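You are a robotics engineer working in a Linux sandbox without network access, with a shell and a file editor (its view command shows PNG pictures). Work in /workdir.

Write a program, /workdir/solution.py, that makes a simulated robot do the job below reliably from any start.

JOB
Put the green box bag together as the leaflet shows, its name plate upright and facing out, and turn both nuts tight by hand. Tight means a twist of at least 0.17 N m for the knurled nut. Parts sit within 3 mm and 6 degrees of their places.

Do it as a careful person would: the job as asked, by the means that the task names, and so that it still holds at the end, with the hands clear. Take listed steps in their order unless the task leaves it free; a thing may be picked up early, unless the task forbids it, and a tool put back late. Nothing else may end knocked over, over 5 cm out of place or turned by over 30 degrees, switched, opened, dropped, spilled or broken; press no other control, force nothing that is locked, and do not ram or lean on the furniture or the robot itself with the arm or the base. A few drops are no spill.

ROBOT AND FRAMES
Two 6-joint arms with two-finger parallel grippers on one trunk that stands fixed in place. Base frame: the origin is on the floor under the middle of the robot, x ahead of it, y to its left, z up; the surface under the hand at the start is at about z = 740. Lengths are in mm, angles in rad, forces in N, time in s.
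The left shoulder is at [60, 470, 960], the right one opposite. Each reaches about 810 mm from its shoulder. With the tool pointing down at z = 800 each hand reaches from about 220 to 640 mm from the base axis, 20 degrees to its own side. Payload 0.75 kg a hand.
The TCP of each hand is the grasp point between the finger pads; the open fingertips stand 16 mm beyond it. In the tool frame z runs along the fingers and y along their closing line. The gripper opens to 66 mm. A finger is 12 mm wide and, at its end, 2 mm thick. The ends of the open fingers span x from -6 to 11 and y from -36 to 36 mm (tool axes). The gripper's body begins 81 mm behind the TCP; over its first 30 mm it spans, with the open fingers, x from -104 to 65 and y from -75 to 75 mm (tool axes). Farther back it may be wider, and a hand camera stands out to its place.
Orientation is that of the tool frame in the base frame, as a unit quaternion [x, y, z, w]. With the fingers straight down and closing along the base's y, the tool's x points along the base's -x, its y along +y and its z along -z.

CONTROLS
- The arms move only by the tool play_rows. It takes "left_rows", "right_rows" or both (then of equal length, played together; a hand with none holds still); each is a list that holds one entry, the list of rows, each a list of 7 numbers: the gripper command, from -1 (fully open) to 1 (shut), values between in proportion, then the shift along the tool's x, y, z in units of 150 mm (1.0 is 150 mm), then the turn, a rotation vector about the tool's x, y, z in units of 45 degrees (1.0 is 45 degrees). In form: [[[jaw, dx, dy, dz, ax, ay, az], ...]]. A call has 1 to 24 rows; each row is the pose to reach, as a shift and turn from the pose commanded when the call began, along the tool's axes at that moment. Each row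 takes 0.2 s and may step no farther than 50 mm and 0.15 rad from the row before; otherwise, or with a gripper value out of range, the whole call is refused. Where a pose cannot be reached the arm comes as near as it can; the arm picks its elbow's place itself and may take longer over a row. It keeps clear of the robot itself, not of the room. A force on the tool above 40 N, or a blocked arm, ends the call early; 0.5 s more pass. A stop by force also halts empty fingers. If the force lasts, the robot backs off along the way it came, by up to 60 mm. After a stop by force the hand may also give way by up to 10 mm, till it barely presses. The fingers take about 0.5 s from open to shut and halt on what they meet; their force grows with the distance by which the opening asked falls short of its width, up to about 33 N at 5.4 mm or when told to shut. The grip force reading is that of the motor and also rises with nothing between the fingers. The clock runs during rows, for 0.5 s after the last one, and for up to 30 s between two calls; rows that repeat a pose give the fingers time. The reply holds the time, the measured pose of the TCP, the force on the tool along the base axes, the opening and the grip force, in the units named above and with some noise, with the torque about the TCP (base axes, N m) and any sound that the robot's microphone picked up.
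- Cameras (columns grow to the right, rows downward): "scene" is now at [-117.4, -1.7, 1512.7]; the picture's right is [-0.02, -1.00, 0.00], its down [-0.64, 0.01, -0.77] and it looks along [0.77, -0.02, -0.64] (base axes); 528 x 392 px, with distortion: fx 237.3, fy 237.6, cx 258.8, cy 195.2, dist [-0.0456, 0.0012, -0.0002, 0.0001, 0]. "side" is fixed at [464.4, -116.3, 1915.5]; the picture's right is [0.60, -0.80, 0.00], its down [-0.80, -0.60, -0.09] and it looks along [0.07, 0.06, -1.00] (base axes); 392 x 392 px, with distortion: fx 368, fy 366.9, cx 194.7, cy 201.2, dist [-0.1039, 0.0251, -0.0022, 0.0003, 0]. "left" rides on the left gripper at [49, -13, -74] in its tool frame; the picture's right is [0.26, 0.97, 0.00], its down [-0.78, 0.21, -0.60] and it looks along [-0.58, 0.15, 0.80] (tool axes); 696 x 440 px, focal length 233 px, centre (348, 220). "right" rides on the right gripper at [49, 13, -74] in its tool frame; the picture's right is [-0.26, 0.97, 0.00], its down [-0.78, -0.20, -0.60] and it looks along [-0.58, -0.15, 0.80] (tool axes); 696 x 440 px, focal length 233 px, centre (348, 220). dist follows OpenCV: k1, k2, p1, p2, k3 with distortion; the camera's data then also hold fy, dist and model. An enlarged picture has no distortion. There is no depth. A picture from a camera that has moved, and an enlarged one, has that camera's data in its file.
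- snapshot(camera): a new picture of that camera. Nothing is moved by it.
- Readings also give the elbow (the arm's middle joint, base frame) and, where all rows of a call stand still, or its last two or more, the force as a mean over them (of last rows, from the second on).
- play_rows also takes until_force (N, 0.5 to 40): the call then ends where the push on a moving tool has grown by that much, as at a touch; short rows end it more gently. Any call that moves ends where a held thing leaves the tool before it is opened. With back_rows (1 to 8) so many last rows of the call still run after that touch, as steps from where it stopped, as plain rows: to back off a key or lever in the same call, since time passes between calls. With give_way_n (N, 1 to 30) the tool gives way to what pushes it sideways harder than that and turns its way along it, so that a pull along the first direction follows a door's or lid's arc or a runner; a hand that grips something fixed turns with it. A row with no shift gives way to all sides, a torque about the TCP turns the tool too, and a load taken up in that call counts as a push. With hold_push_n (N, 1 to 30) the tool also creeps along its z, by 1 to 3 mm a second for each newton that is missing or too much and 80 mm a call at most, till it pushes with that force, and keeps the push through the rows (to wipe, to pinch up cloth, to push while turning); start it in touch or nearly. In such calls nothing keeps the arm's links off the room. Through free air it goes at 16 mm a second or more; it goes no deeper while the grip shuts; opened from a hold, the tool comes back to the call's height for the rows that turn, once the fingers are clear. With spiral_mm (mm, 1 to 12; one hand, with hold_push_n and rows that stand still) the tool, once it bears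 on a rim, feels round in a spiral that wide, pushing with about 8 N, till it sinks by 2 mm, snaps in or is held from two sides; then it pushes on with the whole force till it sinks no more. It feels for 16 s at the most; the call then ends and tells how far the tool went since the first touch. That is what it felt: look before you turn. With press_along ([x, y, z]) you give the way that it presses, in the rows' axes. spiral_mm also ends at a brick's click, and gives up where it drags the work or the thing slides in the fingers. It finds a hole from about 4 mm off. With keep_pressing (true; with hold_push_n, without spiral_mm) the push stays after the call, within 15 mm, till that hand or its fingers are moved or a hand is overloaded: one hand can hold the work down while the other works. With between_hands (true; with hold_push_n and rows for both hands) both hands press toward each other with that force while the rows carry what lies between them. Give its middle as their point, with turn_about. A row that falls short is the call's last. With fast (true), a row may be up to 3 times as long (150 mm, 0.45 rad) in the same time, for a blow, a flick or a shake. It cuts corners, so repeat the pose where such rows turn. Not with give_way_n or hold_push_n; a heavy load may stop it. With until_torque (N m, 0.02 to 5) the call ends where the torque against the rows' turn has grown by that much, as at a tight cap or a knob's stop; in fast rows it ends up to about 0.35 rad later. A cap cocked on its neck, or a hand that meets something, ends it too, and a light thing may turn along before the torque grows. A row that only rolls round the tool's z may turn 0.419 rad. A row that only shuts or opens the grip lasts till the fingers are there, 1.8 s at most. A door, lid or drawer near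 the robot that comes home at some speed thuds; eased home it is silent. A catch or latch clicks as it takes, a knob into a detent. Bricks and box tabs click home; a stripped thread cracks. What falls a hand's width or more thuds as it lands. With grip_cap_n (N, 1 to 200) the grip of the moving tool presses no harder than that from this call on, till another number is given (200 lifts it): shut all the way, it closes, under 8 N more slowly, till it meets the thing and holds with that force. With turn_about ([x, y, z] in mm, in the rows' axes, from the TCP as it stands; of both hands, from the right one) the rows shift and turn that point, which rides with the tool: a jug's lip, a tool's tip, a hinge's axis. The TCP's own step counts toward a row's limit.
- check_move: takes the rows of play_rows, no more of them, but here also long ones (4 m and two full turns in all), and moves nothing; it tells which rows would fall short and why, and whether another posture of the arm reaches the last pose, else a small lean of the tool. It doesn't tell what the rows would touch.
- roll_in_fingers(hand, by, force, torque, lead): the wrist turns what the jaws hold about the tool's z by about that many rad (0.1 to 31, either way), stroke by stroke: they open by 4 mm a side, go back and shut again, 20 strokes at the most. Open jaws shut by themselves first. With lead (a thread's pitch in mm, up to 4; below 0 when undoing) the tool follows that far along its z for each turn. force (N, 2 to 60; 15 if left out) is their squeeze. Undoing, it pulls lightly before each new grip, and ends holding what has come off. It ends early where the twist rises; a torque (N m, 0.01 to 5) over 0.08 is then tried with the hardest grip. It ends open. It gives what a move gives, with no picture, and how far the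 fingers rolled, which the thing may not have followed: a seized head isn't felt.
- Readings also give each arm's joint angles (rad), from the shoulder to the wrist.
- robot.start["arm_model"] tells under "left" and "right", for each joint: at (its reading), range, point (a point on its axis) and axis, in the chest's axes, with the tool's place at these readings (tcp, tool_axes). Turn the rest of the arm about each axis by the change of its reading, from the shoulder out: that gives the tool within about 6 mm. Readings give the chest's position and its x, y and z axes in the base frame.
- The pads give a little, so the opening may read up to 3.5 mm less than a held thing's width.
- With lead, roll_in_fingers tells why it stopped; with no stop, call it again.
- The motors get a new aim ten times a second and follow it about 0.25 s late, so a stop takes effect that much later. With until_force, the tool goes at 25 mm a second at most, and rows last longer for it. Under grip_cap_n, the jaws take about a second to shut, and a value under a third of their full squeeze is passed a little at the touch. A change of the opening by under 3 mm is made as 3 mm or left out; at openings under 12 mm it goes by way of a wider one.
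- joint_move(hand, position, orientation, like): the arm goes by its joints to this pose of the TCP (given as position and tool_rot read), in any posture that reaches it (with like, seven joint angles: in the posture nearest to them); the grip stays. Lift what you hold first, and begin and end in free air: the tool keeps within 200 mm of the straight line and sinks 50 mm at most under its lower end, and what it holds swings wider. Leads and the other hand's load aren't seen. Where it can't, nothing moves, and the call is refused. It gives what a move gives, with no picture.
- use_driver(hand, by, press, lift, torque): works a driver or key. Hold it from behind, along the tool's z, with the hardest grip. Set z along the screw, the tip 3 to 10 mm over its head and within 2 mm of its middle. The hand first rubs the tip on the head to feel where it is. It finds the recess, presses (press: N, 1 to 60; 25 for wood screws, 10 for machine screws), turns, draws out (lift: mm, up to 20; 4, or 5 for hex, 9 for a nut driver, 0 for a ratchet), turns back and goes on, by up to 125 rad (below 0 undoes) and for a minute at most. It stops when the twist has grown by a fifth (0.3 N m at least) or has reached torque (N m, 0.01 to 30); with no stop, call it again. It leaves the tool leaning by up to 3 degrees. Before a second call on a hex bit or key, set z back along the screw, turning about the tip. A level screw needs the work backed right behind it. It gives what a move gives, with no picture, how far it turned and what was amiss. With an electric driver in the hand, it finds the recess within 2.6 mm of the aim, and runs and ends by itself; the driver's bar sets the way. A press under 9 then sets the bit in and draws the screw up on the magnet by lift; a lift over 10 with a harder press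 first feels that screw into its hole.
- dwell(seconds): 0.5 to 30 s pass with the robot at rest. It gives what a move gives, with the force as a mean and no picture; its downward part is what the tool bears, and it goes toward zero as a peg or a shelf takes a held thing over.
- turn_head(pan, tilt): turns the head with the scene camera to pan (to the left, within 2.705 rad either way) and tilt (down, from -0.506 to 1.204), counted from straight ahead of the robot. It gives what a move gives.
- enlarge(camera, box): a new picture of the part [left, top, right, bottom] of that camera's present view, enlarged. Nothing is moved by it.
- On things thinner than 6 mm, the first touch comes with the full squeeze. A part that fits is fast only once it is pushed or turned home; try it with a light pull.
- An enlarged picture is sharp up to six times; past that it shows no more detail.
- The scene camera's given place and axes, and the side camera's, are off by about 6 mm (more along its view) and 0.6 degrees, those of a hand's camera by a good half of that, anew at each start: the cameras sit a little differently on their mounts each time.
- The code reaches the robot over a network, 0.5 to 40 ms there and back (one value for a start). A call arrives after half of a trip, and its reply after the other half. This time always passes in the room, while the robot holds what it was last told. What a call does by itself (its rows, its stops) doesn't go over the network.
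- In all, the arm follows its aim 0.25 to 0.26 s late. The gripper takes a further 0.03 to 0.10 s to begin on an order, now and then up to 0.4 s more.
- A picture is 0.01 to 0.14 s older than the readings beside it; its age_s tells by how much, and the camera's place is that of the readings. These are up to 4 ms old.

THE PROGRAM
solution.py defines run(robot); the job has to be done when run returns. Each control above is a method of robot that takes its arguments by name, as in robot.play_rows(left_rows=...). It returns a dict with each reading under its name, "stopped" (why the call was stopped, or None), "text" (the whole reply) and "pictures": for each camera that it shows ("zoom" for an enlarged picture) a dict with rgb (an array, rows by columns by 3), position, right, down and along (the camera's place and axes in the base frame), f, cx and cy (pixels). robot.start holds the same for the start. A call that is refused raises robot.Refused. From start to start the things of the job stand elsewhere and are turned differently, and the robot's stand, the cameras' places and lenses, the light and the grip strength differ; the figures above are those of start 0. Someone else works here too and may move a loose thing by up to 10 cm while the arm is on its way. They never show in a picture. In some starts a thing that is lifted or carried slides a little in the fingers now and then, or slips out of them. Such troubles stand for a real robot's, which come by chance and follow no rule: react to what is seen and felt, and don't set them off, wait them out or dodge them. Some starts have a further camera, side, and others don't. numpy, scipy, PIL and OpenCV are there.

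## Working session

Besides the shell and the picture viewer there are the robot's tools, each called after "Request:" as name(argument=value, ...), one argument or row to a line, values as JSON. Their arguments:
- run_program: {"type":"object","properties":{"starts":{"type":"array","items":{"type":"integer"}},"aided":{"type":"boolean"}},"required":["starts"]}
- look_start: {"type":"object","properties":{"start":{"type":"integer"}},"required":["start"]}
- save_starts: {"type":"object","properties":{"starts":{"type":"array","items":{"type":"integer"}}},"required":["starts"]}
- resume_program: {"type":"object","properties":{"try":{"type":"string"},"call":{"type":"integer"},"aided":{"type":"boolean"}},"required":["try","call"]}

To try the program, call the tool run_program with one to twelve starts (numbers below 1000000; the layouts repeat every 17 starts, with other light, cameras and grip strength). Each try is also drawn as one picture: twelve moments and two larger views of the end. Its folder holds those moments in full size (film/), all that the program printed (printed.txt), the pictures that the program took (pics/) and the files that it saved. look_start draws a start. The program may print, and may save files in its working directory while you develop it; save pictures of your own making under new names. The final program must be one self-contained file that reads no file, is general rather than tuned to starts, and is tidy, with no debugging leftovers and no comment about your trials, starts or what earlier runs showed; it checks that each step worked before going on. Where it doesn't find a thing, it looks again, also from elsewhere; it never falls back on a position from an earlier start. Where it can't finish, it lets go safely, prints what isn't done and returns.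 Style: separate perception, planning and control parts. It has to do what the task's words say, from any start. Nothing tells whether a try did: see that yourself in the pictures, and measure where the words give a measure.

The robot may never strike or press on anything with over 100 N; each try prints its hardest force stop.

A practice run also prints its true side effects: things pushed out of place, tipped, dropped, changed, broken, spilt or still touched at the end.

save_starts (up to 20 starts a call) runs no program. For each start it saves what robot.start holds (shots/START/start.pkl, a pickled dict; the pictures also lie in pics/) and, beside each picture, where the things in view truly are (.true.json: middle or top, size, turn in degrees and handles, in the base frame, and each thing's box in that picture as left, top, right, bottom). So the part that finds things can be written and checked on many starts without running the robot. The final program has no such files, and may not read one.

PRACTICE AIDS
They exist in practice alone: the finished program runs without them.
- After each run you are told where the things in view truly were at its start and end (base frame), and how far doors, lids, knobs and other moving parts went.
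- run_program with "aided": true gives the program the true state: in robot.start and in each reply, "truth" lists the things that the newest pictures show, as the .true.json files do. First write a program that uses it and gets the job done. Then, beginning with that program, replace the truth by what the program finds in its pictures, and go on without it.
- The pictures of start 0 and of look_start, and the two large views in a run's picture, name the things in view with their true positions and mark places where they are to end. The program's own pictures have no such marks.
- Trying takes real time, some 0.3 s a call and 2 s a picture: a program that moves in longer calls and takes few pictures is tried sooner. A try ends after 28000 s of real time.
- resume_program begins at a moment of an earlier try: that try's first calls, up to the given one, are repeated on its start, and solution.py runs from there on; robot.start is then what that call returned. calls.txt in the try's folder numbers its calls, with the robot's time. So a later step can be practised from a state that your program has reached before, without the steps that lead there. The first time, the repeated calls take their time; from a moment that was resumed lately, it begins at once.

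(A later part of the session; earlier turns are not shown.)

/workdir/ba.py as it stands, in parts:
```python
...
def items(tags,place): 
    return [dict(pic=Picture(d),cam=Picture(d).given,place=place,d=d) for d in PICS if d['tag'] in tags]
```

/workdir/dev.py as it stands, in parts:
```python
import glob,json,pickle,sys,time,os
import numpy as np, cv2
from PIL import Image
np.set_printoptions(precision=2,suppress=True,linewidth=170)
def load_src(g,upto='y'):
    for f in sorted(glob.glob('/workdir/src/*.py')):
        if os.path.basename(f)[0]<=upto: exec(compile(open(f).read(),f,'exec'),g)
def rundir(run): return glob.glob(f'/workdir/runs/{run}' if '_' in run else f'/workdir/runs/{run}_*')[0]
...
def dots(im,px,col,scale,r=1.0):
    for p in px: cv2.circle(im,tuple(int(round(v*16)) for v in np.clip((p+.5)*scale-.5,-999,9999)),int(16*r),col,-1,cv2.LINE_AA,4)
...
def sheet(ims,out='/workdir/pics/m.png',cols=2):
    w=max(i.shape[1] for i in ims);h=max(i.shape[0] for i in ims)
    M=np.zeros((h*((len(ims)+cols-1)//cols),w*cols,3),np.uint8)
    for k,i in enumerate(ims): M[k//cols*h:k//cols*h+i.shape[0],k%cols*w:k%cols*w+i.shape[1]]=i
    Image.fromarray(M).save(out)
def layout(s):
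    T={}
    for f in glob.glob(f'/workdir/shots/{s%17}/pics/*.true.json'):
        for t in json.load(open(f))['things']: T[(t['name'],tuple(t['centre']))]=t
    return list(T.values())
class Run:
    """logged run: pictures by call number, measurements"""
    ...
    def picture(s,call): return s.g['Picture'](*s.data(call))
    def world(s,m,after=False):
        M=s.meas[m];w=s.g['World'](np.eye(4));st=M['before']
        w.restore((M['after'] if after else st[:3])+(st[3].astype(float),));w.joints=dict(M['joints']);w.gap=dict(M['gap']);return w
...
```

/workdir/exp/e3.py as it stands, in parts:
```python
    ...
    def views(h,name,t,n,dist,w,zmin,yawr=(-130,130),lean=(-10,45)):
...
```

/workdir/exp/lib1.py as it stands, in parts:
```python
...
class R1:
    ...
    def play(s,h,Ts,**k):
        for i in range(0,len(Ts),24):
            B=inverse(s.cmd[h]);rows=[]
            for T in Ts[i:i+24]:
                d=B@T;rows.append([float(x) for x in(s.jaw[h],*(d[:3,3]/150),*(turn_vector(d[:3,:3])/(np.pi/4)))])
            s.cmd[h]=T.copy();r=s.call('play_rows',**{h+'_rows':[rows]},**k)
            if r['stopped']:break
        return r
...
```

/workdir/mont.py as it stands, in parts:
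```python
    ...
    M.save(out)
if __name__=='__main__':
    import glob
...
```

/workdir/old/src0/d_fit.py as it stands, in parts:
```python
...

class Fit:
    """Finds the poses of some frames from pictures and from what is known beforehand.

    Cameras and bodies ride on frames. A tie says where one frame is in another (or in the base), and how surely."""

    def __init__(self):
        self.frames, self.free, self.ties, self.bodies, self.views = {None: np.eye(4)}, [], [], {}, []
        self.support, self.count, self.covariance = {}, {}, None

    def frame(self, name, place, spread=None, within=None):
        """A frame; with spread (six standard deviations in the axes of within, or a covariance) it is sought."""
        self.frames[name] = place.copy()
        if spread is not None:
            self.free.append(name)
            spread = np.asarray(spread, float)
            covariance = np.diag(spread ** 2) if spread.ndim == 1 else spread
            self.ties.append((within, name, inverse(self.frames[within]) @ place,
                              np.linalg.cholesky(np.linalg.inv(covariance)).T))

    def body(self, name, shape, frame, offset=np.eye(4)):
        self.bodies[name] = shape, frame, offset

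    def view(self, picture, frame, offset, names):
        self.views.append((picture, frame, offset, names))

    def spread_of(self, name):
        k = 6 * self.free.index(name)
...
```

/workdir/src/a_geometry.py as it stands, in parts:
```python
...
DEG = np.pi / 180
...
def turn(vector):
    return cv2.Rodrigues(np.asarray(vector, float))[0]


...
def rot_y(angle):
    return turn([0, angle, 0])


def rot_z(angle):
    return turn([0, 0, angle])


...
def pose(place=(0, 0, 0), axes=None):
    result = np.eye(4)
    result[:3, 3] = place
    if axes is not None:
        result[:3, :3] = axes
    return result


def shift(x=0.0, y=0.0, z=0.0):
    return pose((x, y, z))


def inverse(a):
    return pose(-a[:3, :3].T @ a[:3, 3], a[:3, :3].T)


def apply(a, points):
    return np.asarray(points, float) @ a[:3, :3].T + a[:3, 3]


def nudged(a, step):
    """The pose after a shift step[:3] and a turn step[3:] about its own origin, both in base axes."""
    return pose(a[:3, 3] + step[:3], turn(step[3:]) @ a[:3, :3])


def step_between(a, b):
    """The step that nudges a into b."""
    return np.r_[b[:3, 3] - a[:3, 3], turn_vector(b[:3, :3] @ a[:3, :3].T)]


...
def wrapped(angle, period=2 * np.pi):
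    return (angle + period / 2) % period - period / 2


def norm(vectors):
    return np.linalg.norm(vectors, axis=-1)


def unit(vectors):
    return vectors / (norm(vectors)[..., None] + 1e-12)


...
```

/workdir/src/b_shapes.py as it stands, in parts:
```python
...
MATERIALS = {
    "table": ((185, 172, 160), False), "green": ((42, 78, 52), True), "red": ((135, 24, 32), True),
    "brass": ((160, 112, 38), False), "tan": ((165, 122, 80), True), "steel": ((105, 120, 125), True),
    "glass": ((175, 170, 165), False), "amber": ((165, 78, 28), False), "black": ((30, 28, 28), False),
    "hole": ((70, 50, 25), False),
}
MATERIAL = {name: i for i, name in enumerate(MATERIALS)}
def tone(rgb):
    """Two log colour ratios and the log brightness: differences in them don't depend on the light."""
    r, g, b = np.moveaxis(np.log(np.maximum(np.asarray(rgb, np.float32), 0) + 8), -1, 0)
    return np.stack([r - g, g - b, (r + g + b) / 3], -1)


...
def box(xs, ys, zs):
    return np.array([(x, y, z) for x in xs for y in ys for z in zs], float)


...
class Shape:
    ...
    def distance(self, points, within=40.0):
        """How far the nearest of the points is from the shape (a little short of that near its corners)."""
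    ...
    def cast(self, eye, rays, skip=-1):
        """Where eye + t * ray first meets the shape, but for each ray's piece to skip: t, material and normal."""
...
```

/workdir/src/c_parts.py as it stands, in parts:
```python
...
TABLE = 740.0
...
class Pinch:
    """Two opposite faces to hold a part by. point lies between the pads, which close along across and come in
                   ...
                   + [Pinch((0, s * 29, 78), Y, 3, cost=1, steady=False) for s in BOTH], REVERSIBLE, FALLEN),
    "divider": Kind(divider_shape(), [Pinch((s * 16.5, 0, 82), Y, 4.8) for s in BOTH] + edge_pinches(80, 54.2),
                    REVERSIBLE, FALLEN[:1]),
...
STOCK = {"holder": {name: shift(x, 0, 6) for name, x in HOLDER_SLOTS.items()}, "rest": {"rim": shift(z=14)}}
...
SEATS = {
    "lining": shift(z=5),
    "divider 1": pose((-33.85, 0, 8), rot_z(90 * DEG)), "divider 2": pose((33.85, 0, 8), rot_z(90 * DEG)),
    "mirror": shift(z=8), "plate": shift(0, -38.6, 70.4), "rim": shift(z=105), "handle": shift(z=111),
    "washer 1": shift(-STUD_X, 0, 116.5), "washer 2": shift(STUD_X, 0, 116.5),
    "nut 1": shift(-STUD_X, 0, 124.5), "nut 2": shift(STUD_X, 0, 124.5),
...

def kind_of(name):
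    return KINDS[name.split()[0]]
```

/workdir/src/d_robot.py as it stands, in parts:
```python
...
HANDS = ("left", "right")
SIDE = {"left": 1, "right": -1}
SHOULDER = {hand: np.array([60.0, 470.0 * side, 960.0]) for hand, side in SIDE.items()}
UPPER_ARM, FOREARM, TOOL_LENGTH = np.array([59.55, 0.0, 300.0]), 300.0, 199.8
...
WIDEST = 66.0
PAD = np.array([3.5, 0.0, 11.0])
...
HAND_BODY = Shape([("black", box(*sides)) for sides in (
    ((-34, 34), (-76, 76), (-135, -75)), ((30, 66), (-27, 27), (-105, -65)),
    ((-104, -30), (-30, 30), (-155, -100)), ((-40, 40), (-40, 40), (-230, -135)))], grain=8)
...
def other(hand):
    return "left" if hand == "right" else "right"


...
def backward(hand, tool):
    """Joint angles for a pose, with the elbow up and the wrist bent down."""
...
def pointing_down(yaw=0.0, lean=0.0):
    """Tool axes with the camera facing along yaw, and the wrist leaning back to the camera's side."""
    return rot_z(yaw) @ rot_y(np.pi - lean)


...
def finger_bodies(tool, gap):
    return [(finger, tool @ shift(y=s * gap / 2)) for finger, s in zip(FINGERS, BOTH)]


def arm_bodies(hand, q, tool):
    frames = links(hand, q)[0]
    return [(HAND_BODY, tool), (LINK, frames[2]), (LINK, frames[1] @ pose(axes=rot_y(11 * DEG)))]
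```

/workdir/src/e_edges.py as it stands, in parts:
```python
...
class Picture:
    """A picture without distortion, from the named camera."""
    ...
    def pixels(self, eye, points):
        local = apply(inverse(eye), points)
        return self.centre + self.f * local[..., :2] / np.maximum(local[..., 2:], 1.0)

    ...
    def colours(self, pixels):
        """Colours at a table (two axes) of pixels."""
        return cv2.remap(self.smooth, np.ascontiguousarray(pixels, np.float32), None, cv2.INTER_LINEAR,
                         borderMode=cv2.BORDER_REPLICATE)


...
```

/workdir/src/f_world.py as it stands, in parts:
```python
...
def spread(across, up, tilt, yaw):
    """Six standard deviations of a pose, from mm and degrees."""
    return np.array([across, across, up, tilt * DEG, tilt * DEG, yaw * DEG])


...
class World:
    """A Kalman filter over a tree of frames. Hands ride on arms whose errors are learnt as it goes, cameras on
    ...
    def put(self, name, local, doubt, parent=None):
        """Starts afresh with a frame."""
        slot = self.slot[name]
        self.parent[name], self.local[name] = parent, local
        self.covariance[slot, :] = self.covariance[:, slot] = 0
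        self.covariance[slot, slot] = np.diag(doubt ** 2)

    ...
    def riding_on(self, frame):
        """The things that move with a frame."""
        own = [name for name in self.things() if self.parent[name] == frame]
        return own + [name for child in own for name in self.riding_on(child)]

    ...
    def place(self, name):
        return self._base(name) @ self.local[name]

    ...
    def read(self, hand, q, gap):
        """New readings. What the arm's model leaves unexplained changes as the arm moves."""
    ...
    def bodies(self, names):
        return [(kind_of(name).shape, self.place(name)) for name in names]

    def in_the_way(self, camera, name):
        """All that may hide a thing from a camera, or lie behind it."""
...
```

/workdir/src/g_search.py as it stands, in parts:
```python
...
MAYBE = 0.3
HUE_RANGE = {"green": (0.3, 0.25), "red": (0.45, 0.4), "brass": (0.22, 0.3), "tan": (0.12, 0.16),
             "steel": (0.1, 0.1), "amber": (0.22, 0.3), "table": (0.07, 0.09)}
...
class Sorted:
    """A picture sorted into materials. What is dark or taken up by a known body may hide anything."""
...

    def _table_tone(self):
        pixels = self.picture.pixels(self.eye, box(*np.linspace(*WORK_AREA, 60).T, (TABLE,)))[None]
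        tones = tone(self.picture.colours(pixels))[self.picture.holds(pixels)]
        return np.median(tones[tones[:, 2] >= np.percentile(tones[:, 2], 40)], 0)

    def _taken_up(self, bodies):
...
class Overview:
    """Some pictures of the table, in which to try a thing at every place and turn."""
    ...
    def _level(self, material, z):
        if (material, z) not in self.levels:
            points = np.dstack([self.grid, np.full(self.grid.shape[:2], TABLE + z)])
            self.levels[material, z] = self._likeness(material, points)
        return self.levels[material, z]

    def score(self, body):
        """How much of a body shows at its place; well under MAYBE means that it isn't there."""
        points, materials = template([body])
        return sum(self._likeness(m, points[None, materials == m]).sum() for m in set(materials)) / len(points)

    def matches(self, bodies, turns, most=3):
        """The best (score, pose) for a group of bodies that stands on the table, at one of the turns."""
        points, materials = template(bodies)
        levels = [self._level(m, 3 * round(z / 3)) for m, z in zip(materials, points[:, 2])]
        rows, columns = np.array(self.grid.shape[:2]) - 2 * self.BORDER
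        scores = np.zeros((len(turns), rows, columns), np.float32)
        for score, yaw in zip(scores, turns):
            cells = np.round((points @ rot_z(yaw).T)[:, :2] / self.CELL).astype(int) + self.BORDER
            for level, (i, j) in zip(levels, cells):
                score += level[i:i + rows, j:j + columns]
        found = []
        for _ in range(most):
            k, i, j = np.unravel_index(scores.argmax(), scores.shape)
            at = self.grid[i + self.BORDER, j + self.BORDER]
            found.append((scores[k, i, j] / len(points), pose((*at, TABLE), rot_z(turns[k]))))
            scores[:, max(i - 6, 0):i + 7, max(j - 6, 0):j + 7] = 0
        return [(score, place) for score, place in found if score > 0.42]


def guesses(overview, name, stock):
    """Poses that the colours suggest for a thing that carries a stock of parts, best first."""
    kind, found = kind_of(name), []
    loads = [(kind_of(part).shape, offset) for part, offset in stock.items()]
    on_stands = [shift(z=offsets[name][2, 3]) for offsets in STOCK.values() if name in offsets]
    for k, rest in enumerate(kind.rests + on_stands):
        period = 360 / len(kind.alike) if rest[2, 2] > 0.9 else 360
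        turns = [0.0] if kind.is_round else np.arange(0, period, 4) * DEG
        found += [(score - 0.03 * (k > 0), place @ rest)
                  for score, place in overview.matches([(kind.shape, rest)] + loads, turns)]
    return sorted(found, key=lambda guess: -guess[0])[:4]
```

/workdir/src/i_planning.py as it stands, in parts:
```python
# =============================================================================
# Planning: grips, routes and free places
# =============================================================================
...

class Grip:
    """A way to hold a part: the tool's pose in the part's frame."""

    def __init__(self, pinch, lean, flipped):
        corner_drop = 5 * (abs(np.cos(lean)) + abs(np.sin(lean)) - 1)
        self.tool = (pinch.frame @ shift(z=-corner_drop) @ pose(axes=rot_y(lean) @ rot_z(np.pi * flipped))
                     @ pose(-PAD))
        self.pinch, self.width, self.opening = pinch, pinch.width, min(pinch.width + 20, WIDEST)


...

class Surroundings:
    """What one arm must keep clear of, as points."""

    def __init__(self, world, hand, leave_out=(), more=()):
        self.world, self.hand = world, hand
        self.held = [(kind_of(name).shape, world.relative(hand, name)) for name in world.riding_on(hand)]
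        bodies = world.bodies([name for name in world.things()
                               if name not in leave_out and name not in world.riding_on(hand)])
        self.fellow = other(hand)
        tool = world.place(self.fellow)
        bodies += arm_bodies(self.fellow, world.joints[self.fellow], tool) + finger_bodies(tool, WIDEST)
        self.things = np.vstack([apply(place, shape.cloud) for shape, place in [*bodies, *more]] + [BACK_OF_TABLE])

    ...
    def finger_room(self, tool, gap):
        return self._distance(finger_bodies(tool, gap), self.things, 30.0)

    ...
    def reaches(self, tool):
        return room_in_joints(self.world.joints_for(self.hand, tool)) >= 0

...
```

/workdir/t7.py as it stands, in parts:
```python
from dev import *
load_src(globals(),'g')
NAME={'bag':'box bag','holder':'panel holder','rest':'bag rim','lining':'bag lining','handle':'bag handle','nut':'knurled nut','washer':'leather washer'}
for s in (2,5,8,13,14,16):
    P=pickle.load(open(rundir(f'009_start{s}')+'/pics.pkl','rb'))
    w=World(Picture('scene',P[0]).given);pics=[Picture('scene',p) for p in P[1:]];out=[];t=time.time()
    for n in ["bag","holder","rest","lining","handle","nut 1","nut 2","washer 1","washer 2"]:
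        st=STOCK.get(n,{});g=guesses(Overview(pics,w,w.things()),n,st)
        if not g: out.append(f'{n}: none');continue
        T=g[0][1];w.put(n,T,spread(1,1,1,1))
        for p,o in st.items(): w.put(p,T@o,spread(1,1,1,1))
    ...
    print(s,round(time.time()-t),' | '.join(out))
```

View /workdir/start0/pics/000_scene.png

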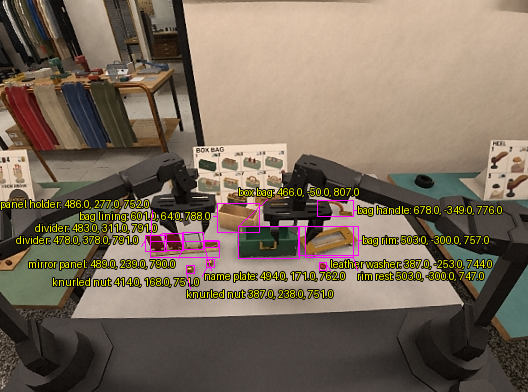

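```bash
cd /workdir && cat > t6.py <<'E'
from dev import *
load_src(globals(),'g')
ims=[]
for s in map(int,sys.argv[1:]):
    P=pickle.load(open(rundir(f'009_start{s}')+'/pics.pkl','rb'))
    w=World(Picture('scene',P[0]).given)
    for p in P[1:]:
        pic=Picture('scene',p);o=Sorted(pic,w.place('scene camera'),[])
        lab=sum(m[...,None]*np.array(list(MATERIALS.values())[k][0]) for k,m in o.maps.items())
        lab[o.maps[0]==np.float32(.3)]=0
        ims+= [np.clip(x,0,255).astype(np.uint8) for x in(p['rgb'],lab)]
sheet(ims,cols=2)
E
python3 t6.py 2
```

```text
(no output)
```

View /workdir/pics/m.png

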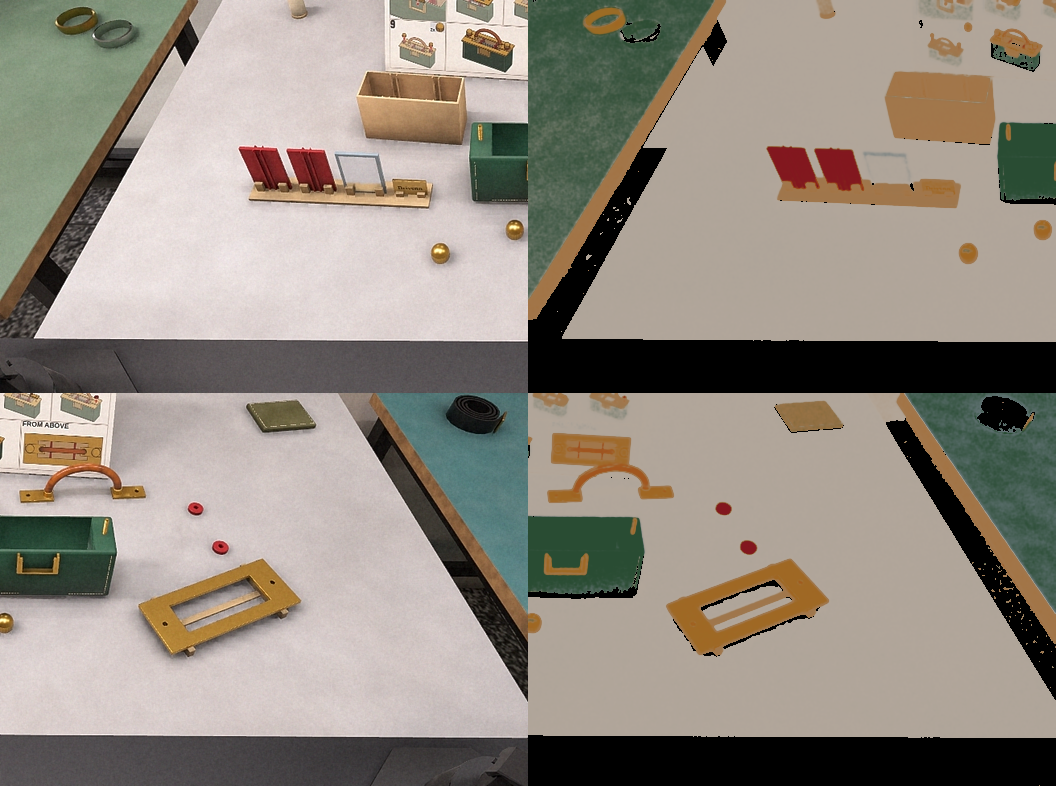

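```bash
cd /workdir && ls runs && cat > t8.py <<'E'
from dev import *
load_src(globals(),'i')
import collections
acc=collections.defaultdict(list)
for d in sorted(glob.glob('runs/010_*')):
    R=Run(os.path.basename(d),globals())
    for m,M in enumerate(R.meas):
        if (M['share'] or 0)<.75 or M['name'] in HANDS: continue
        w=R.world(m,True);pic=R.picture(M['call']);eye=w.place(pic.camera)
        px=np.random.rand(6000,2)*(pic.size-1);rays=np.c_[(px-pic.centre)/pic.f,np.ones(len(px))]@eye[:3,:3].T
        t,mat,n=cast(w.bodies([M['name']]),eye[:3,3],rays);t2,_,_=cast(w.in_the_way(pic.camera,M['name']),eye[:3,3],rays)
        tones=tone(pic.colours(px[None].astype(np.float32))[0])
        free=~np.isfinite(t)&~np.isfinite(t2)
        if free.sum()<300: continue
        tb=np.median(tones[free&(tones[:,2]>=np.percentile(tones[free,2],50))],0)
        ok=t<t2
        for k in set(mat[ok]): acc[pic.camera[:5]=='scene',M['name'].split()[0],list(MATERIALS)[k]].append((tones[ok&(mat==k)]-tb)[:150])
for k in sorted(acc):
    a=np.vstack(acc[k]);ang=np.degrees(np.arctan2(a[:,1],a[:,0]));ang=(ang+90)%360-90;sat=norm(a[:,:2])
    print(k,len(a),'ang',np.percentile(ang,[5,25,50,75,95]).round(),'sat',np.percentile(sat,[5,25,50,75,95]),'br',np.percentile(a[:,2],[5,50,95]))
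E
python3 t8.py
```

```text
002_start0
003_start0
004_start0
005_start0
006_start13
006_start3
007_start0
007_start3
008_start3
009_start13
009_start14
009_start16
009_start2
009_start5
009_start8
010_start0
(False, 'bag', 'brass') 24 ang [ 63.  72.  75.  81. 150.] sat [0.02 0.37 0.51 0.6  0.82] br [-0.73 -0.43 -0.09]
(False, 'bag', 'green') 721 ang [ 94. 145. 152. 154. 157.] sat [0.1  0.31 0.43 0.52 0.66] br [-1.58 -1.15 -0.63]
(False, 'handle', 'amber') 164 ang [29. 41. 48. 53. 58.] sat [0.24 0.61 0.82 0.93 1.12] br [-1.07 -0.82 -0.28]
(False, 'handle', 'brass') 160 ang [62. 70. 71. 71. 75.] sat [0.46 0.76 0.87 0.89 1.18] br [-0.98 -0.65 -0.35]
(False, 'lining', 'tan') 193 ang [53. 54. 56. 58. 60.] sat [0.26 0.34 0.36 0.39 0.45] br [-0.97 -0.52 -0.19]
(False, 'nut', 'brass') 300 ang [58. 68. 71. 72. 83.] sat [0.24 0.58 0.8  0.84 0.89] br [-0.96 -0.68  0.02]
(False, 'washer', 'red') 224 ang [-4. -4. -3. -2.  2.] sat [0.29 1.   1.08 1.11 1.35] br [-1.55 -0.81 -0.7 ]
(True, 'bag', 'brass') 16 ang [ 67.  73.  77.  84. 136.] sat [0.02 0.39 0.54 0.64 0.86] br [-0.76 -0.43 -0.03]
(True, 'bag', 'green') 150 ang [127. 148. 152. 155. 157.] sat [0.21 0.37 0.46 0.6  0.67] br [-1.62 -1.29 -0.77]
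```

```bash
cd /workdir && python3 - <<'E'
s=open('src/g_search.py').read()
a=s.index('HUE_RANGE');b=s.index('    def _table_tone')
s=s[:a]+'''# Hue (degrees, as against the table's colour), its range, and the least strength of colour.
HUES = {"green": (152, 25, 0.2), "red": (-3, 20, 0.45), "brass": (72, 10, 0.3), "tan": (56, 9, 0.17),
        "steel": (210, 35, 0.08), "amber": (47, 13, 0.42)}


def template(bodies, count=110):
    """Points just inside and a little outside the edges of some (shape, pose) bodies, with their materials."""
    inside, outside, materials, lengths = (np.concatenate(column) for column in zip(*[
        (*(apply(place, shape.at + way * unit(shape.n1 + shape.n2)) for way in (-2.0, 5.0)), shape.inner,
         shape.length * shape.trusted * (shape.outer < 0) * (shape.inner != MATERIAL["steel"]))
        for shape, place in bodies]))
    chance = lengths / np.sqrt(np.bincount(materials, lengths)[materials] + 1e-9)
    pick = np.random.default_rng(0).choice(len(inside), count, p=chance / chance.sum())
    return inside[pick], outside[pick], materials[pick]


class Sorted:
    """A picture sorted into materials. What is dark or taken up by a known body may hide anything."""

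    def __init__(self, picture, eye, known):
        self.picture, self.eye = picture, eye
        tones = tone(picture.smooth) - self._table_tone()
        hue, strength = np.arctan2(tones[..., 1], tones[..., 0]), norm(tones[..., :2])
        unknown = self._taken_up(known) | ((tones[..., 2] < -0.75) & (strength < 0.17))
        self.maps = {}
        for name, (middle, reach, least) in HUES.items():
            likeness = np.exp(-0.5 * (wrapped(hue - middle * DEG) / (reach * DEG)) ** 4)
            likeness *= np.clip(2 * strength / least - 1.3, 0, 1)
            self.maps[MATERIAL[name]] = np.where(unknown, MAYBE, likeness).astype(np.float32)

'''+s[b:]
s=s.replace('''        points, materials = template([body])
''','''        points, _, materials = template([body])
''')
a=s.index('        points, materials = template(bodies)');b=s.index('        found = []\n        for _ in range(most)')
s=s[:a]+'''        inside, outside, materials = template(bodies)
        rows, columns = np.array(self.grid.shape[:2]) - 2 * self.BORDER
        scores = np.zeros((len(turns), rows, columns), np.float32)
        for points, weight in ((outside, -0.5), (inside, 1.0)):
            levels = [self._level(m, 3 * round(z / 3)) for m, z in zip(materials, points[:, 2])]
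            for score, yaw in zip(scores, turns):
                cells = np.round((points @ rot_z(yaw).T)[:, :2] / self.CELL).astype(int) + self.BORDER
                score += weight / len(points) * sum(level[i:i + rows, j:j + columns] for level, (i, j) in zip(levels, cells))
'''+s[b:]
s=s.replace('scores[k, i, j] / len(points)','scores[k, i, j]').replace('score > 0.42','score > 0.25')
open('src/g_search.py','w').write(s)
E
python3 t7.py
```

```text
2 7 bag 0.66/0.41 [17  9] -2 | hold 0.49/0.34 [15 11] 1 | rest 0.50/0.43 [12 13] -1 | lini 0.52/0.52 [9 7] -1 | hand 0.69/0.39 [18 10] 2 | nut  0.77/0.74 [16 11] | nut  0.74/0.54 [17 10] | wash 0.87/0.85 [13 11] | wash 0.85/0.00 [13 12]
5 7 bag 0.64/0.42 [-1 -7] 2 | hold 0.47/0.33 [-3 -8] -2 | rest 0.53/0.47 [-5 -3] -1 | lini 0.55/0.53 [-32  -4] 3 | hand 0.65/0.34 [-3 -3] 3 | nut  0.79/0.74 [-4 -7] | nut  0.74/0.00 [ -4 -10] | wash 0.50/0.00 [-1 -5] | washer 2: none
8 7 bag 0.66/0.43 [11  7] 2 | hold 0.44/0.35 [8 5] -2 | rest 0.52/0.47 [12  9] 0 | lini 0.58/0.56 [-21  16] -1 | hand 0.65/0.36 [11 11] 3 | nut  0.78/0.76 [10  3] | nut  0.76/0.00 [8 7] | wash 0.84/0.81 [11  6] | wash 0.81/0.00 [12  8]
13 7 bag 0.64/0.41 [ 3 -3] -2 | hold 0.47/0.36 [615 211] -72 | rest 0.56/0.47 [-3 -5] -1 | lini 0.54/0.49 [ 0 -6] -1 | hand 0.69/0.35 [ 0 -5] -1 | nut  0.79/0.78 [ 3 -3] | nut  0.78/0.00 [ 4 -4] | wash 0.85/0.83 [ 0 -4] | wash 0.83/0.00 [ 1 -6]
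14 7 bag 0.66/0.45 [-3 -4] 2 | hold 0.43/0.34 [594 370] -100 | rest 0.51/0.46 [-8 -4] -1 | lini 0.51/0.49 [-14  -4] 2 | hand 0.69/0.38 [-4 -2] 1 | nut  0.76/0.75 [-2 -3] | nut  0.75/0.27 [-2 -2] | wash 0.86/0.82 [-4 -3] | wash 0.82/0.00 [-3 -4]
16 7 bag 0.61/0.43 [ 2 13] -2 | hold 0.49/0.33 [ 3 12] -1 | rest 0.50/0.47 [-6 13] 1 | lini 0.52/0.48 [-3  9] 1 | hand 0.65/0.34 [-7 15] 0 | nut  0.77/0.71 [ 3 13] | nut  0.71/0.57 [ 7 13] | wash 0.83/0.00 [-3 18] | washer 2: none
```

```bash
cd /workdir && python3 - <<'E'
s=open('src/g_search.py').read()
a=s.index('def template');b=s.index('class Sorted')
s=s[:a]+'''def template(bodies, count=110):
    """Points just inside and a little outside the outer edges of some (shape, pose) bodies, with their materials."""
    columns = []
    for shape, place in bodies:
        inside, outside = (shape.at + way * unit(shape.n1 + shape.n2) for way in (-2.0, 5.0))
        hull = ConvexHull(shape.points).equations
        exposed = (outside @ hull[:, :3].T + hull[:, 3]).max(1) > 2
        telling = shape.trusted & (shape.outer < 0) & (shape.inner != MATERIAL["steel"])
        columns.append((apply(place, inside), apply(place, outside), shape.inner, shape.length * telling * (0.1 + exposed)))
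    inside, outside, materials, lengths = map(np.concatenate, zip(*columns))
    sums = np.cumsum(lengths / np.sqrt(np.bincount(materials, lengths)[materials] + 1e-9))
    pick = np.searchsorted(sums, (np.arange(count) + 0.5) / count * sums[-1])
    return inside[pick], outside[pick], materials[pick]


'''+s[b:]
open('src/g_search.py','w').write(s)
E
python3 t7.py
```

```text
2 7 bag 0.73/0.41 [17  9] -2 | hold 0.45/0.37 [18 11] 1 | rest 0.46/0.38 [12 10] -1 | lini 0.53/0.52 [90 13] 7 | hand 0.66/0.42 [15 10] 2 | nut  0.76/0.72 [16 11] | nut  0.72/0.52 [17 10] | wash 0.89/0.87 [13 11] | wash 0.87/0.00 [13 12]
5 7 bag 0.60/0.42 [-1 -7] -2 | hold 0.44/0.35 [-3 -8] -2 | rest 0.48/0.41 [-5 -6] -1 | lini 0.53/0.53 [67  5] 7 | hand 0.62/0.43 [-3 -6] -1 | nut  0.79/0.76 [-4 -7] | nut  0.76/0.00 [-1 -7] | wash 0.50/0.00 [-1 -5] | washer 2: none
8 7 bag 0.64/0.41 [11  7] 2 | hold 0.41/0.33 [5 5] 2 | rest 0.49/0.41 [12 12] 0 | lini 0.59/0.58 [75 10] 3 | hand 0.61/0.40 [11 11] -1 | nut  0.77/0.75 [8 7] | nut  0.75/0.00 [10  6] | wash 0.88/0.86 [11  6] | wash 0.86/0.00 [12  8]
13 7 bag 0.66/0.41 [ 3 -3] 2 | hold 0.45/0.37 [615 214] -72 | rest 0.49/0.40 [-3 -5] -1 | lini 0.54/0.49 [ 0 -6] -1 | hand 0.66/0.39 [ 0 -5] -1 | nut  0.78/0.77 [ 3 -3] | nut  0.77/0.00 [ 4 -4] | wash 0.89/0.86 [ 0 -4] | wash 0.86/0.00 [ 1 -6]
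14 7 bag 0.69/0.44 [-3 -4] 2 | hold 0.43/0.34 [594 370] -100 | rest 0.42/0.38 [-8 -1] -1 | lini 0.53/0.48 [-11  -4] 2 | hand 0.66/0.36 [-7 -2] 1 | nut  0.78/0.76 [-2 -2] | nut  0.76/0.00 [-2 -3] | wash 0.90/0.87 [-4 -3] | wash 0.87/0.00 [-3 -4]
16 7 bag 0.64/0.42 [ 2 13] -2 | hold 0.44/0.38 [ 0 12] -1 | rest 0.44/0.39 [-6 16] -3 | lini 0.52/0.48 [-6  9] 1 | hand 0.66/0.42 [-7 15] 0 | nut  0.76/0.69 [ 3 13] | nut  0.69/0.55 [ 4 13] | wash 0.88/0.00 [-3 18] | washer 2: none
```

```bash
cd /workdir && cat > t6.py <<'E'
from dev import *
load_src(globals(),'g')
ims=[]
for s in map(int,sys.argv[2:]):
    P=pickle.load(open(rundir(f'009_start{s}')+'/pics.pkl','rb'))
    w=World(Picture('scene',P[0]).given);pics=[Picture('scene',p) for p in P[1:]]
    O=Overview(pics,w,[]);g=guesses(O,sys.argv[1],{})
    o=O.views[0]
    im=(np.dstack([o.maps[MATERIAL['tan']]]*3)*255).astype(np.uint8)
    im=cv2.resize(im,None,fx=2,fy=2)
    i,ou,m=template([(kind_of(sys.argv[1]).shape,g[0][1])])
    dots(im,pics[0].pixels(o.eye,i),(255,0,0),2);dots(im,pics[0].pixels(o.eye,ou),(0,160,255),2)
    print([(round(float(a),2),T[:3,3],T[2,2].round()) for a,T in g])
    ims.append(im[:500,400:])
sheet(ims,cols=2)
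E
python3 t6.py lining 2 8
```

```text
[(0.53, array([678. , 172. , 770.5]), np.float64(0.0)), (0.52, array([675. , 169. , 770.5]), np.float64(0.0)), (0.5, array([597., 166., 740.]), np.float64(1.0)), (0.48, array([579. , 169. , 770.5]), np.float64(0.0))]
[(0.59, array([741. , 199. , 770.5]), np.float64(0.0)), (0.58, array([645. , 205. , 770.5]), np.float64(0.0)), (0.57, array([741. , 199. , 770.5]), np.float64(0.0)), (0.57, array([645. , 205. , 770.5]), np.float64(0.0))]
```

View /workdir/pics/m.png

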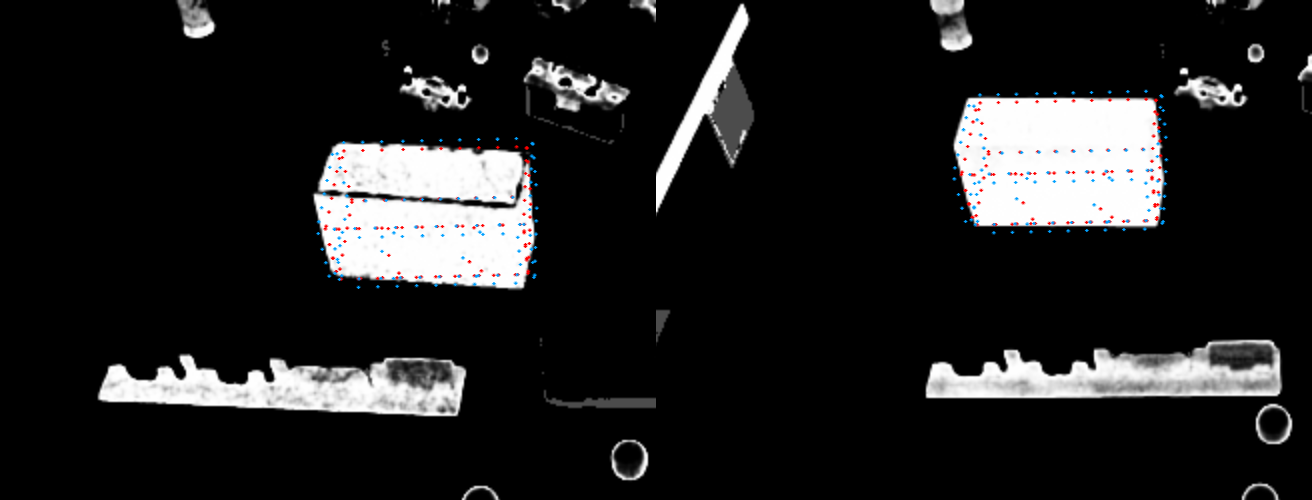

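```bash
cd /workdir && python3 - <<'E'
s=open('src/g_search.py').read()
s=s.replace("score - 0.03 * (k > 0)","score - 0.12 * (rest[2, 2] < 0.9)").replace("for k, rest in enumerate(kind.rests + on_stands):","for rest in kind.rests + on_stands:").replace("[0])[:4]","[0])[:5]")
open('src/g_search.py','w').write(s)

s=open('src/a_geometry.py').read()
s=s.replace('''def inverse(a):''','''def raised(a, by):
    return shift(z=by) @ a


def inverse(a):''')
s=s.replace("import numpy as np\n","from functools import lru_cache\n\nimport numpy as np\n",1)
open('src/a_geometry.py','w').write(s)

s=open('src/c_parts.py').read()
s=s.replace("Pinch((s * 16.5, 0, 82), Y, 4.8)","Pinch((s * 17.5, 0, 83), Y, 4.8)")
s=s.replace('''def kind_of(name):''','''
class Fit:
    """How a part goes in. entry: how far above its seat it begins to engage. hosts: what it slides into.
    snug: along which of its x and y it has next to no play. bias: where to aim beside the seat, along y."""

    def __init__(self, entry, hosts=("bag",), snug=(0, 0), bias=0.0):
        self.entry, self.hosts, self.snug, self.bias = entry, hosts, np.array([*snug, 0]), bias


FITS = {"lining": Fit(100, snug=(1, 1)), "divider": Fit(93, ("lining",), (1, 0)),
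        "mirror": Fit(90, ("divider 1", "divider 2"), (1, 0)), "plate": Fit(32.3, snug=(1, 0), bias=0.8),
        "rim": Fit(29), "handle": Fit(23), "washer": Fit(17.5), "nut": Fit(9.5)}


def fit_of(name):
    return FITS[name.split()[0]]


def kind_of(name):''')
open('src/c_parts.py','w').write(s)

s=open('src/i_planning.py').read()
a=s.index('class Grip');b=s.index('class Surroundings')
s=s[:a]+s[b:]
s=s.replace("# Planning: grips, routes and free places","# Planning: keeping clear of things")
s=s.replace("def __init__(self, world, hand, leave_out=(), more=()):","def __init__(self, world, hand, leave_out=()):").replace("in [*bodies, *more]]","in bodies]")
s=s.replace('''        self.fellow = other(hand)
        tool = world.place(self.fellow)
        bodies += arm_bodies(self.fellow, world.joints[self.fellow], tool) + finger_bodies(tool, WIDEST)
''','''        tool = world.place(other(hand))
        bodies += arm_bodies(other(hand), world.joints[other(hand)], tool) + finger_bodies(tool, WIDEST)
''')
open('src/i_planning.py','w').write(s)
E
cat > src/j_plans.py <<'E'


# =============================================================================
# Planning: which hand takes a part, how, and where to
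# =============================================================================

LIFT = 28.0
FINGER_PLAY = 1.2


class Grip:
    """A way to hold a part: the tool's pose in the part's frame. A nut is held close to the wrist's own axis."""

    def __init__(self, pinch, lean, flipped, on_axis):
        corner_drop = 5 * (abs(np.cos(lean)) + abs(np.sin(lean)) - 1)
        pad = PAD * [0.3, 1, 1] if on_axis else PAD
        self.tool = (pinch.frame @ shift(z=-corner_drop) @ pose(axes=rot_y(lean) @ rot_z(np.pi * flipped))
                     @ pose(-pad))
        self.pinch, self.lean, self.width = pinch, abs(lean), pinch.width
        self.opening, self.parting = min(pinch.width + 20, WIDEST), min(pinch.width + 10, WIDEST)


@lru_cache(None)
def all_grips(name):
    shape = kind_of(name).shape
    grips = [Grip(pinch, lean, flipped, name.startswith("nut") and lean == 0) for pinch in kind_of(name).pinches
             for lean in np.r_[-50:51:5] * DEG for flipped in (0, 1)]
    return [grip for grip in grips if HAND_BODY.distance(apply(inverse(grip.tool), shape.cloud), 10) > 7]


def slant(tool):
    return np.arccos(np.clip(-tool[2, 2], -1, 1))


def seat_of(world, name):
    """Where a part belongs, going by what it slides into."""
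    seats = [world.place(host) @ inverse(SEATS.get(host, np.eye(4))) @ SEATS[name] for host in fit_of(name).hosts]
    return nudged(seats[0], step_between(seats[0], seats[-1]) / 2)


def ways_round(name):
    """The turns that make no difference to a part."""
    kind = kind_of(name)
    return [pose(axes=rot_z(a)) for a in np.arange(12) * 30 * DEG] if kind.is_round else kind.alike


def lead_in(name, turned, corner):
    """Poses of a part, as against its seat, that bring it in. A snug part dips one lower corner in, lays that
    against the wall, and comes upright as it sinks; so it finds its way from a few mm off."""
    fit, drop = fit_of(name), 6.0
    toward = fit.snug * np.array([*corner, 0])
    half = kind_of(name).shape.high
    tilt = np.array([-toward[1] * drop / (2 * half[1]), toward[0] * drop / (2 * half[0]), 0])
    deep = drop * fit.snug.sum()
    stages = [(-2.5, -3, 1), (-2.5, 4, 1), (1.8, 4, 1), (1.5, deep + 1.5, 0.85), (0, deep + 9, 0)] if deep else \
        [(0, -3, 0), (0, min(12, fit.entry - 2), 0)]
    return [pose(toward * (half + aside) + (0, fit.bias, fit.entry - depth), turn(share * tilt))
            @ pose(-toward * half) @ turned for aside, depth, share in stages]


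class Carry:
    """A hand, its grip, and where the part is to go: a pose on the table, or a turn in its seat."""

    def __init__(self, cost=np.inf, hand=None, grip=None, goal=None):
        self.cost, self.hand, self.grip, self.goal = cost, hand, grip, goal


class Planner:
    """Plans for one part."""

    def __init__(self, world, name, banned=()):
        self.world, self.name, self.banned = world, name, banned
        self.around = {hand: Surroundings(world, hand, [name, *world.riding_on(name)]) for hand in HANDS}

    def _cost(self, hand, tool, gap, rise, finger_room=2.0):
        """Of having the tool here, if it can also rise from here."""
        top = raised(tool, rise)
        if norm(apply(top, (0, 0, -TOOL_LENGTH)) - SHOULDER[hand]) > 615 or not self.around[hand].reaches(top):
            return np.inf
        return self.around[hand].cost(tool, gap, finger_room)

    def picks(self, place, wanted=lambda grip: True):
        """The ways to take the part from a place, the most upright grips first: (least cost, hand, grip)."""
        grips = [(grip.pinch.cost + (max(grip.lean, slant(place @ grip.tool)) / (20 * DEG)) ** 2, grip)
                 for grip in all_grips(self.name) if wanted(grip) and slant(place @ grip.tool) < 51 * DEG]
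        return [(cost, hand, grip) for cost, grip in sorted(grips, key=lambda pair: pair[0])
                for hand in HANDS if (hand, grip) not in self.banned]

    def _pick_cost(self, hand, grip, place):
        return self._cost(hand, place @ grip.tool, grip.opening, 50)

    def release_height(self, hand, tool, gap):
        """How far above its seat the part has to be let go, for the fingers to stay clear."""
        heights = np.arange(0, max(fit_of(self.name).entry - 12, 1), 1.5)[:20]
        return next((h for h in heights if min(self.around[hand].finger_room(raised(tool, h), g)
                                               for g in (gap - 10, gap)) >= FINGER_PLAY), None)

    def seating(self, hand, grip, in_hand=None):
        """The best way round to bring the part to its seat."""
        best, seat, rise = Carry(), seat_of(self.world, self.name), fit_of(self.name).entry + LIFT
        for turned in ways_round(self.name):
            tool = seat @ turned @ (grip.tool if in_hand is None else in_hand)
            if slant(tool) < 53 * DEG and self.around[hand].reaches(raised(tool, rise)):
                height = self.release_height(hand, tool, grip.parting)
                if height is not None:
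                    cost = self._cost(hand, raised(tool, height), grip.parting, rise - height, FINGER_PLAY) + height / 10
                    best = min(best, Carry(cost, hand, grip, turned), key=lambda carry: carry.cost)
        return best

    def to_seat(self, place):
        def fits(grip):
            return grip.pinch.steady and (grip.lean == 0 or not self.name.startswith("nut"))

        best, seat = Carry(), seat_of(self.world, self.name)
        hands = [hand for hand in HANDS if norm((seat[:3, 3] - SHOULDER[hand])[:2]) < 580]
        for least, hand, grip in self.picks(place, fits):
            if least > best.cost - 0.5:
                break
            cost = least + self._pick_cost(hand, grip, place) if hand in hands else np.inf
            if cost < best.cost - 0.5:
                carry = self.seating(hand, grip)
                carry.cost += cost + self._blindness(grip)
                best = min(best, carry, key=lambda one: one.cost)
        return best

    def _blindness(self, grip):
        """The camera sees best when the part's bulk lies on the far side of the fingers."""
        return max(inverse(grip.tool)[0, 3] - PAD[0], 0) / 30

    def _feasible_picks(self, place):
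        found = [(least + self._pick_cost(hand, grip, place), hand, grip) for least, hand, grip in self.picks(place)]
        return sorted((pick for pick in found if pick[0] < np.inf), key=lambda pick: pick[0])

    def _to_place(self, picks, goal, limit=np.inf):
        best = Carry()
        for cost, hand, grip in picks:
            if cost > min(best.cost, limit) - 0.5:
                break
            if slant(goal @ grip.tool) < 51 * DEG:
                carry = Carry(cost + self._cost(hand, goal @ grip.tool, grip.parting, 50), hand, grip, goal)
                best = min(best, carry, key=lambda one: one.cost)
        return best

    def room_at(self, goal):
        return kind_of(self.name).shape.distance(apply(inverse(goal), self.around["left"].things), 60.0)

    def to_one_of(self, goals):
        """The best carry to the first of the goals that is free and within reach."""
        picks = self._feasible_picks(self.world.place(self.name))
        carries = (self._to_place(picks, goal) for goal in goals if self.room_at(goal) > 15)
        return next((carry for carry in carries if carry.hand), Carry())

    def relay(self, keep_clear=None):
        """A carry to a free place on the table from which the part can go to its seat."""
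        place, seat = self.world.place(self.name), seat_of(self.world, self.name)[:3, 3]
        picks, best, hits = self._feasible_picks(place), Carry(), 0
        handy = np.array([400.0, 240.0 * np.sign(seat[1] if abs(seat[1]) > 60 else place[1, 3]), TABLE])
        spots = box(range(260, 580, 35), range(-420, 421, 35), (TABLE,))
        for spot in spots[np.argsort(norm(spots - handy))]:
            goals = [pose(spot, rot_z(yaw)) for yaw in np.arange(12) * 30 * DEG]
            carries = [self._to_place(picks, goal, best.cost) for goal in goals
                       if self.room_at(goal) > 35 and not (keep_clear and keep_clear(self.name, goal))]
            for carry in sorted(carries, key=lambda one: one.cost)[:1 if kind_of(self.name).is_round else 4]:
                if carry.cost < best.cost:
                    carry.cost += self.to_seat(carry.goal).cost
                    best, hits = min(best, carry, key=lambda one: one.cost), hits + (carry.cost < np.inf)
            if hits >= 5:
                break
        return best
E
cat > t9.py <<'E'
# offline planning test on truth layouts
from dev import *
load_src(globals(),'j')
HOME = {hand: backward(hand, pose((200, 620 * side, 1050), pointing_down(0.3 * side))) for hand, side in SIDE.items()}
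NAME={'box bag':'bag','panel holder':'holder','rim rest':'rest','bag lining':'lining','bag handle':'handle','knurled nut':'nut','leather washer':'washer'}
def truth_world(s):
    w=World(np.eye(4))
    for h in HANDS: w.read(h,HOME[h],66)
    L=layout(s)
    if s==13: L.append(dict(name='panel holder',centre=[612,208],yaw=-70))
    if s==14: L.append(dict(name='panel holder',centre=[600,373],yaw=-101))
    for t in sorted(L,key=lambda t:-t['centre'][1]):
        n=NAME.get(t['name'])
        if not n: continue
        if n in('nut','washer'): n+=' 1' if n+' 1' not in w.local else ' 2'
        T=pose((t['centre'][0]+4*(n=='bag'),t['centre'][1],TABLE),rot_z(t['yaw']*DEG));w.put(n,T,spread(1,1,1,1))
        for p,o in STOCK.get(n,{}).items(): w.put(p,T@o,spread(1,1,1,1))
    return w
def d(c): return f"{c.hand[0]}{c.grip.lean/DEG:.0f}:{c.cost:.1f}" if c.hand else 'NONE'
if __name__=='__main__':
  for s in map(int,sys.argv[1:]):
    w=truth_world(s);t=time.time();out=[]
    WORK=pose((300,0,TABLE),rot_z(-90*DEG));bag0=w.place('bag')
    def zone(n,T):
        p=apply(inverse(WORK)@T,kind_of(n).shape.cloud);return bool(((np.abs(p[:,0])<110+55)&(np.abs(p[:,1])<40+55)).any())
    for n in SEATS:
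        if n in w.local and zone(n,w.place(n)):
            P=Planner(w,n);w.local['bag']=WORK;c=P.relay(zone);w.local['bag']=bag0
            out.append(f"clear {n} {d(c)}")
            if c.hand: w.local[n]=c.goal
    c=Planner(w,'bag').to_one_of([WORK]);out.append('bag '+d(c));w.local['bag']=WORK
    for n in SEATS:
        if n not in w.local: out.append(n+' ?');continue
        P=Planner(w,n);c=P.to_seat(w.place(n));o=f"{n[:3]} "
        if not c.hand and n[:3] not in('div','mir','pla'):
            r=P.relay();o+=f"R({d(r)} {r.goal[:2,3].astype(int) if r.hand else ''}) "
            if r.hand: c=P.to_seat(r.goal)
        out.append(o+d(c)+(f" h{P.release_height(c.hand,seat_of(w,n)@c.goal@c.grip.tool,c.grip.parting):.0f}" if c.hand else ''))
        w.put(n,SEATS[n],spread(1,1,1,1),'bag')
    print(s,f'{time.time()-t:.0f}s',' | '.join(out),flush=True)
E
timeout 550 python3 t9.py 0 1 2 3 6 13
```

```text
0 71s bag r0:0.1 | lin R(l25:6.6 [295 245]) l0:2.5 h20 | div l0:1.6 h9 | div l0:1.6 h9 | mir l0:0.1 h0 | pla l0:2.0 h15 | rim r0:0.1 h0 | han r40:5.7 h0 | was R(r25:4.5 [470  35]) l10:1.3 h0 | was r0:0.3 h0 | nut l0:0.5 h0 | nut R(l15:4.5 [435 -35]) r0:1.2 h0
1 38s clear nut 1 l5:0.4 | clear nut 2 r15:2.3 | bag r0:0.1 | lin l20:4.5 h20 | div l0:1.6 h9 | div l0:1.6 h9 | mir l0:0.1 h0 | pla l0:2.0 h15 | rim r0:0.1 h0 | han r0:0.1 h0 | was R(r25:5.3 [470  35]) l10:1.3 h0 | was r0:0.5 h0 | nut l0:0.3 h0 | nut r0:0.5 h0
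2 31s clear nut 1 l5:0.5 | clear nut 2 r15:1.5 | bag r0:0.1 | lin l15:4.2 h20 | div l0:1.6 h9 | div l0:1.6 h9 | mir l0:0.1 h0 | pla l0:2.0 h15 | rim r0:0.1 h0 | han R(r15:5.0 [ 365 -175]) r0:0.3 h0 | was R(r20:3.9 [470  35]) l10:1.3 h0 | was r0:0.3 h0 | nut l0:0.3 h0 | nut r0:0.2 h0
3 10s clear nut 2 r5:0.9 | bag r0:0.1 | lin l15:3.9 h20 | div l0:1.5 h9 | div l0:1.5 h9 | mir l0:0.1 h0 | pla l0:3.4 h15 | rim r0:0.1 h0 | han r0:0.1 h0 | was R(r20:3.9 [470   0]) l15:2.1 h0 | was r15:1.6 h0 | nut l0:0.8 h0 | nut r0:0.7 h0
6 25s clear handle r0:0.1 | clear nut 2 r15:1.0 | bag r0:0.1 | lin R(l20:6.6 [330 280]) l0:2.5 h20 | div l0:1.6 h9 | div l0:1.6 h9 | mir l0:0.1 h0 | pla l0:2.0 h15 | rim ? | han r0:0.0 h0 | was R(r25:4.8 [435  35]) l5:1.0 h0 | was r0:0.3 h0 | nut l0:0.2 h0 | nut r0:0.3 h0
13 80s clear nut 1 l15:1.2 | bag r0:0.1 | lin l0:2.5 h20 | div l0:1.5 h9 | div l5:1.6 h9 | mir l20:2.0 h0 | pla l50:15.4 h15 | rim r0:0.1 h0 | han R(r5:1.3 [ 400 -280]) r0:0.1 h0 | was l40:6.2 h0 | was r0:0.3 h0 | nut l0:0.2 h0 | nut R(l15:4.5 [435 -35]) r0:1.2 h0
```

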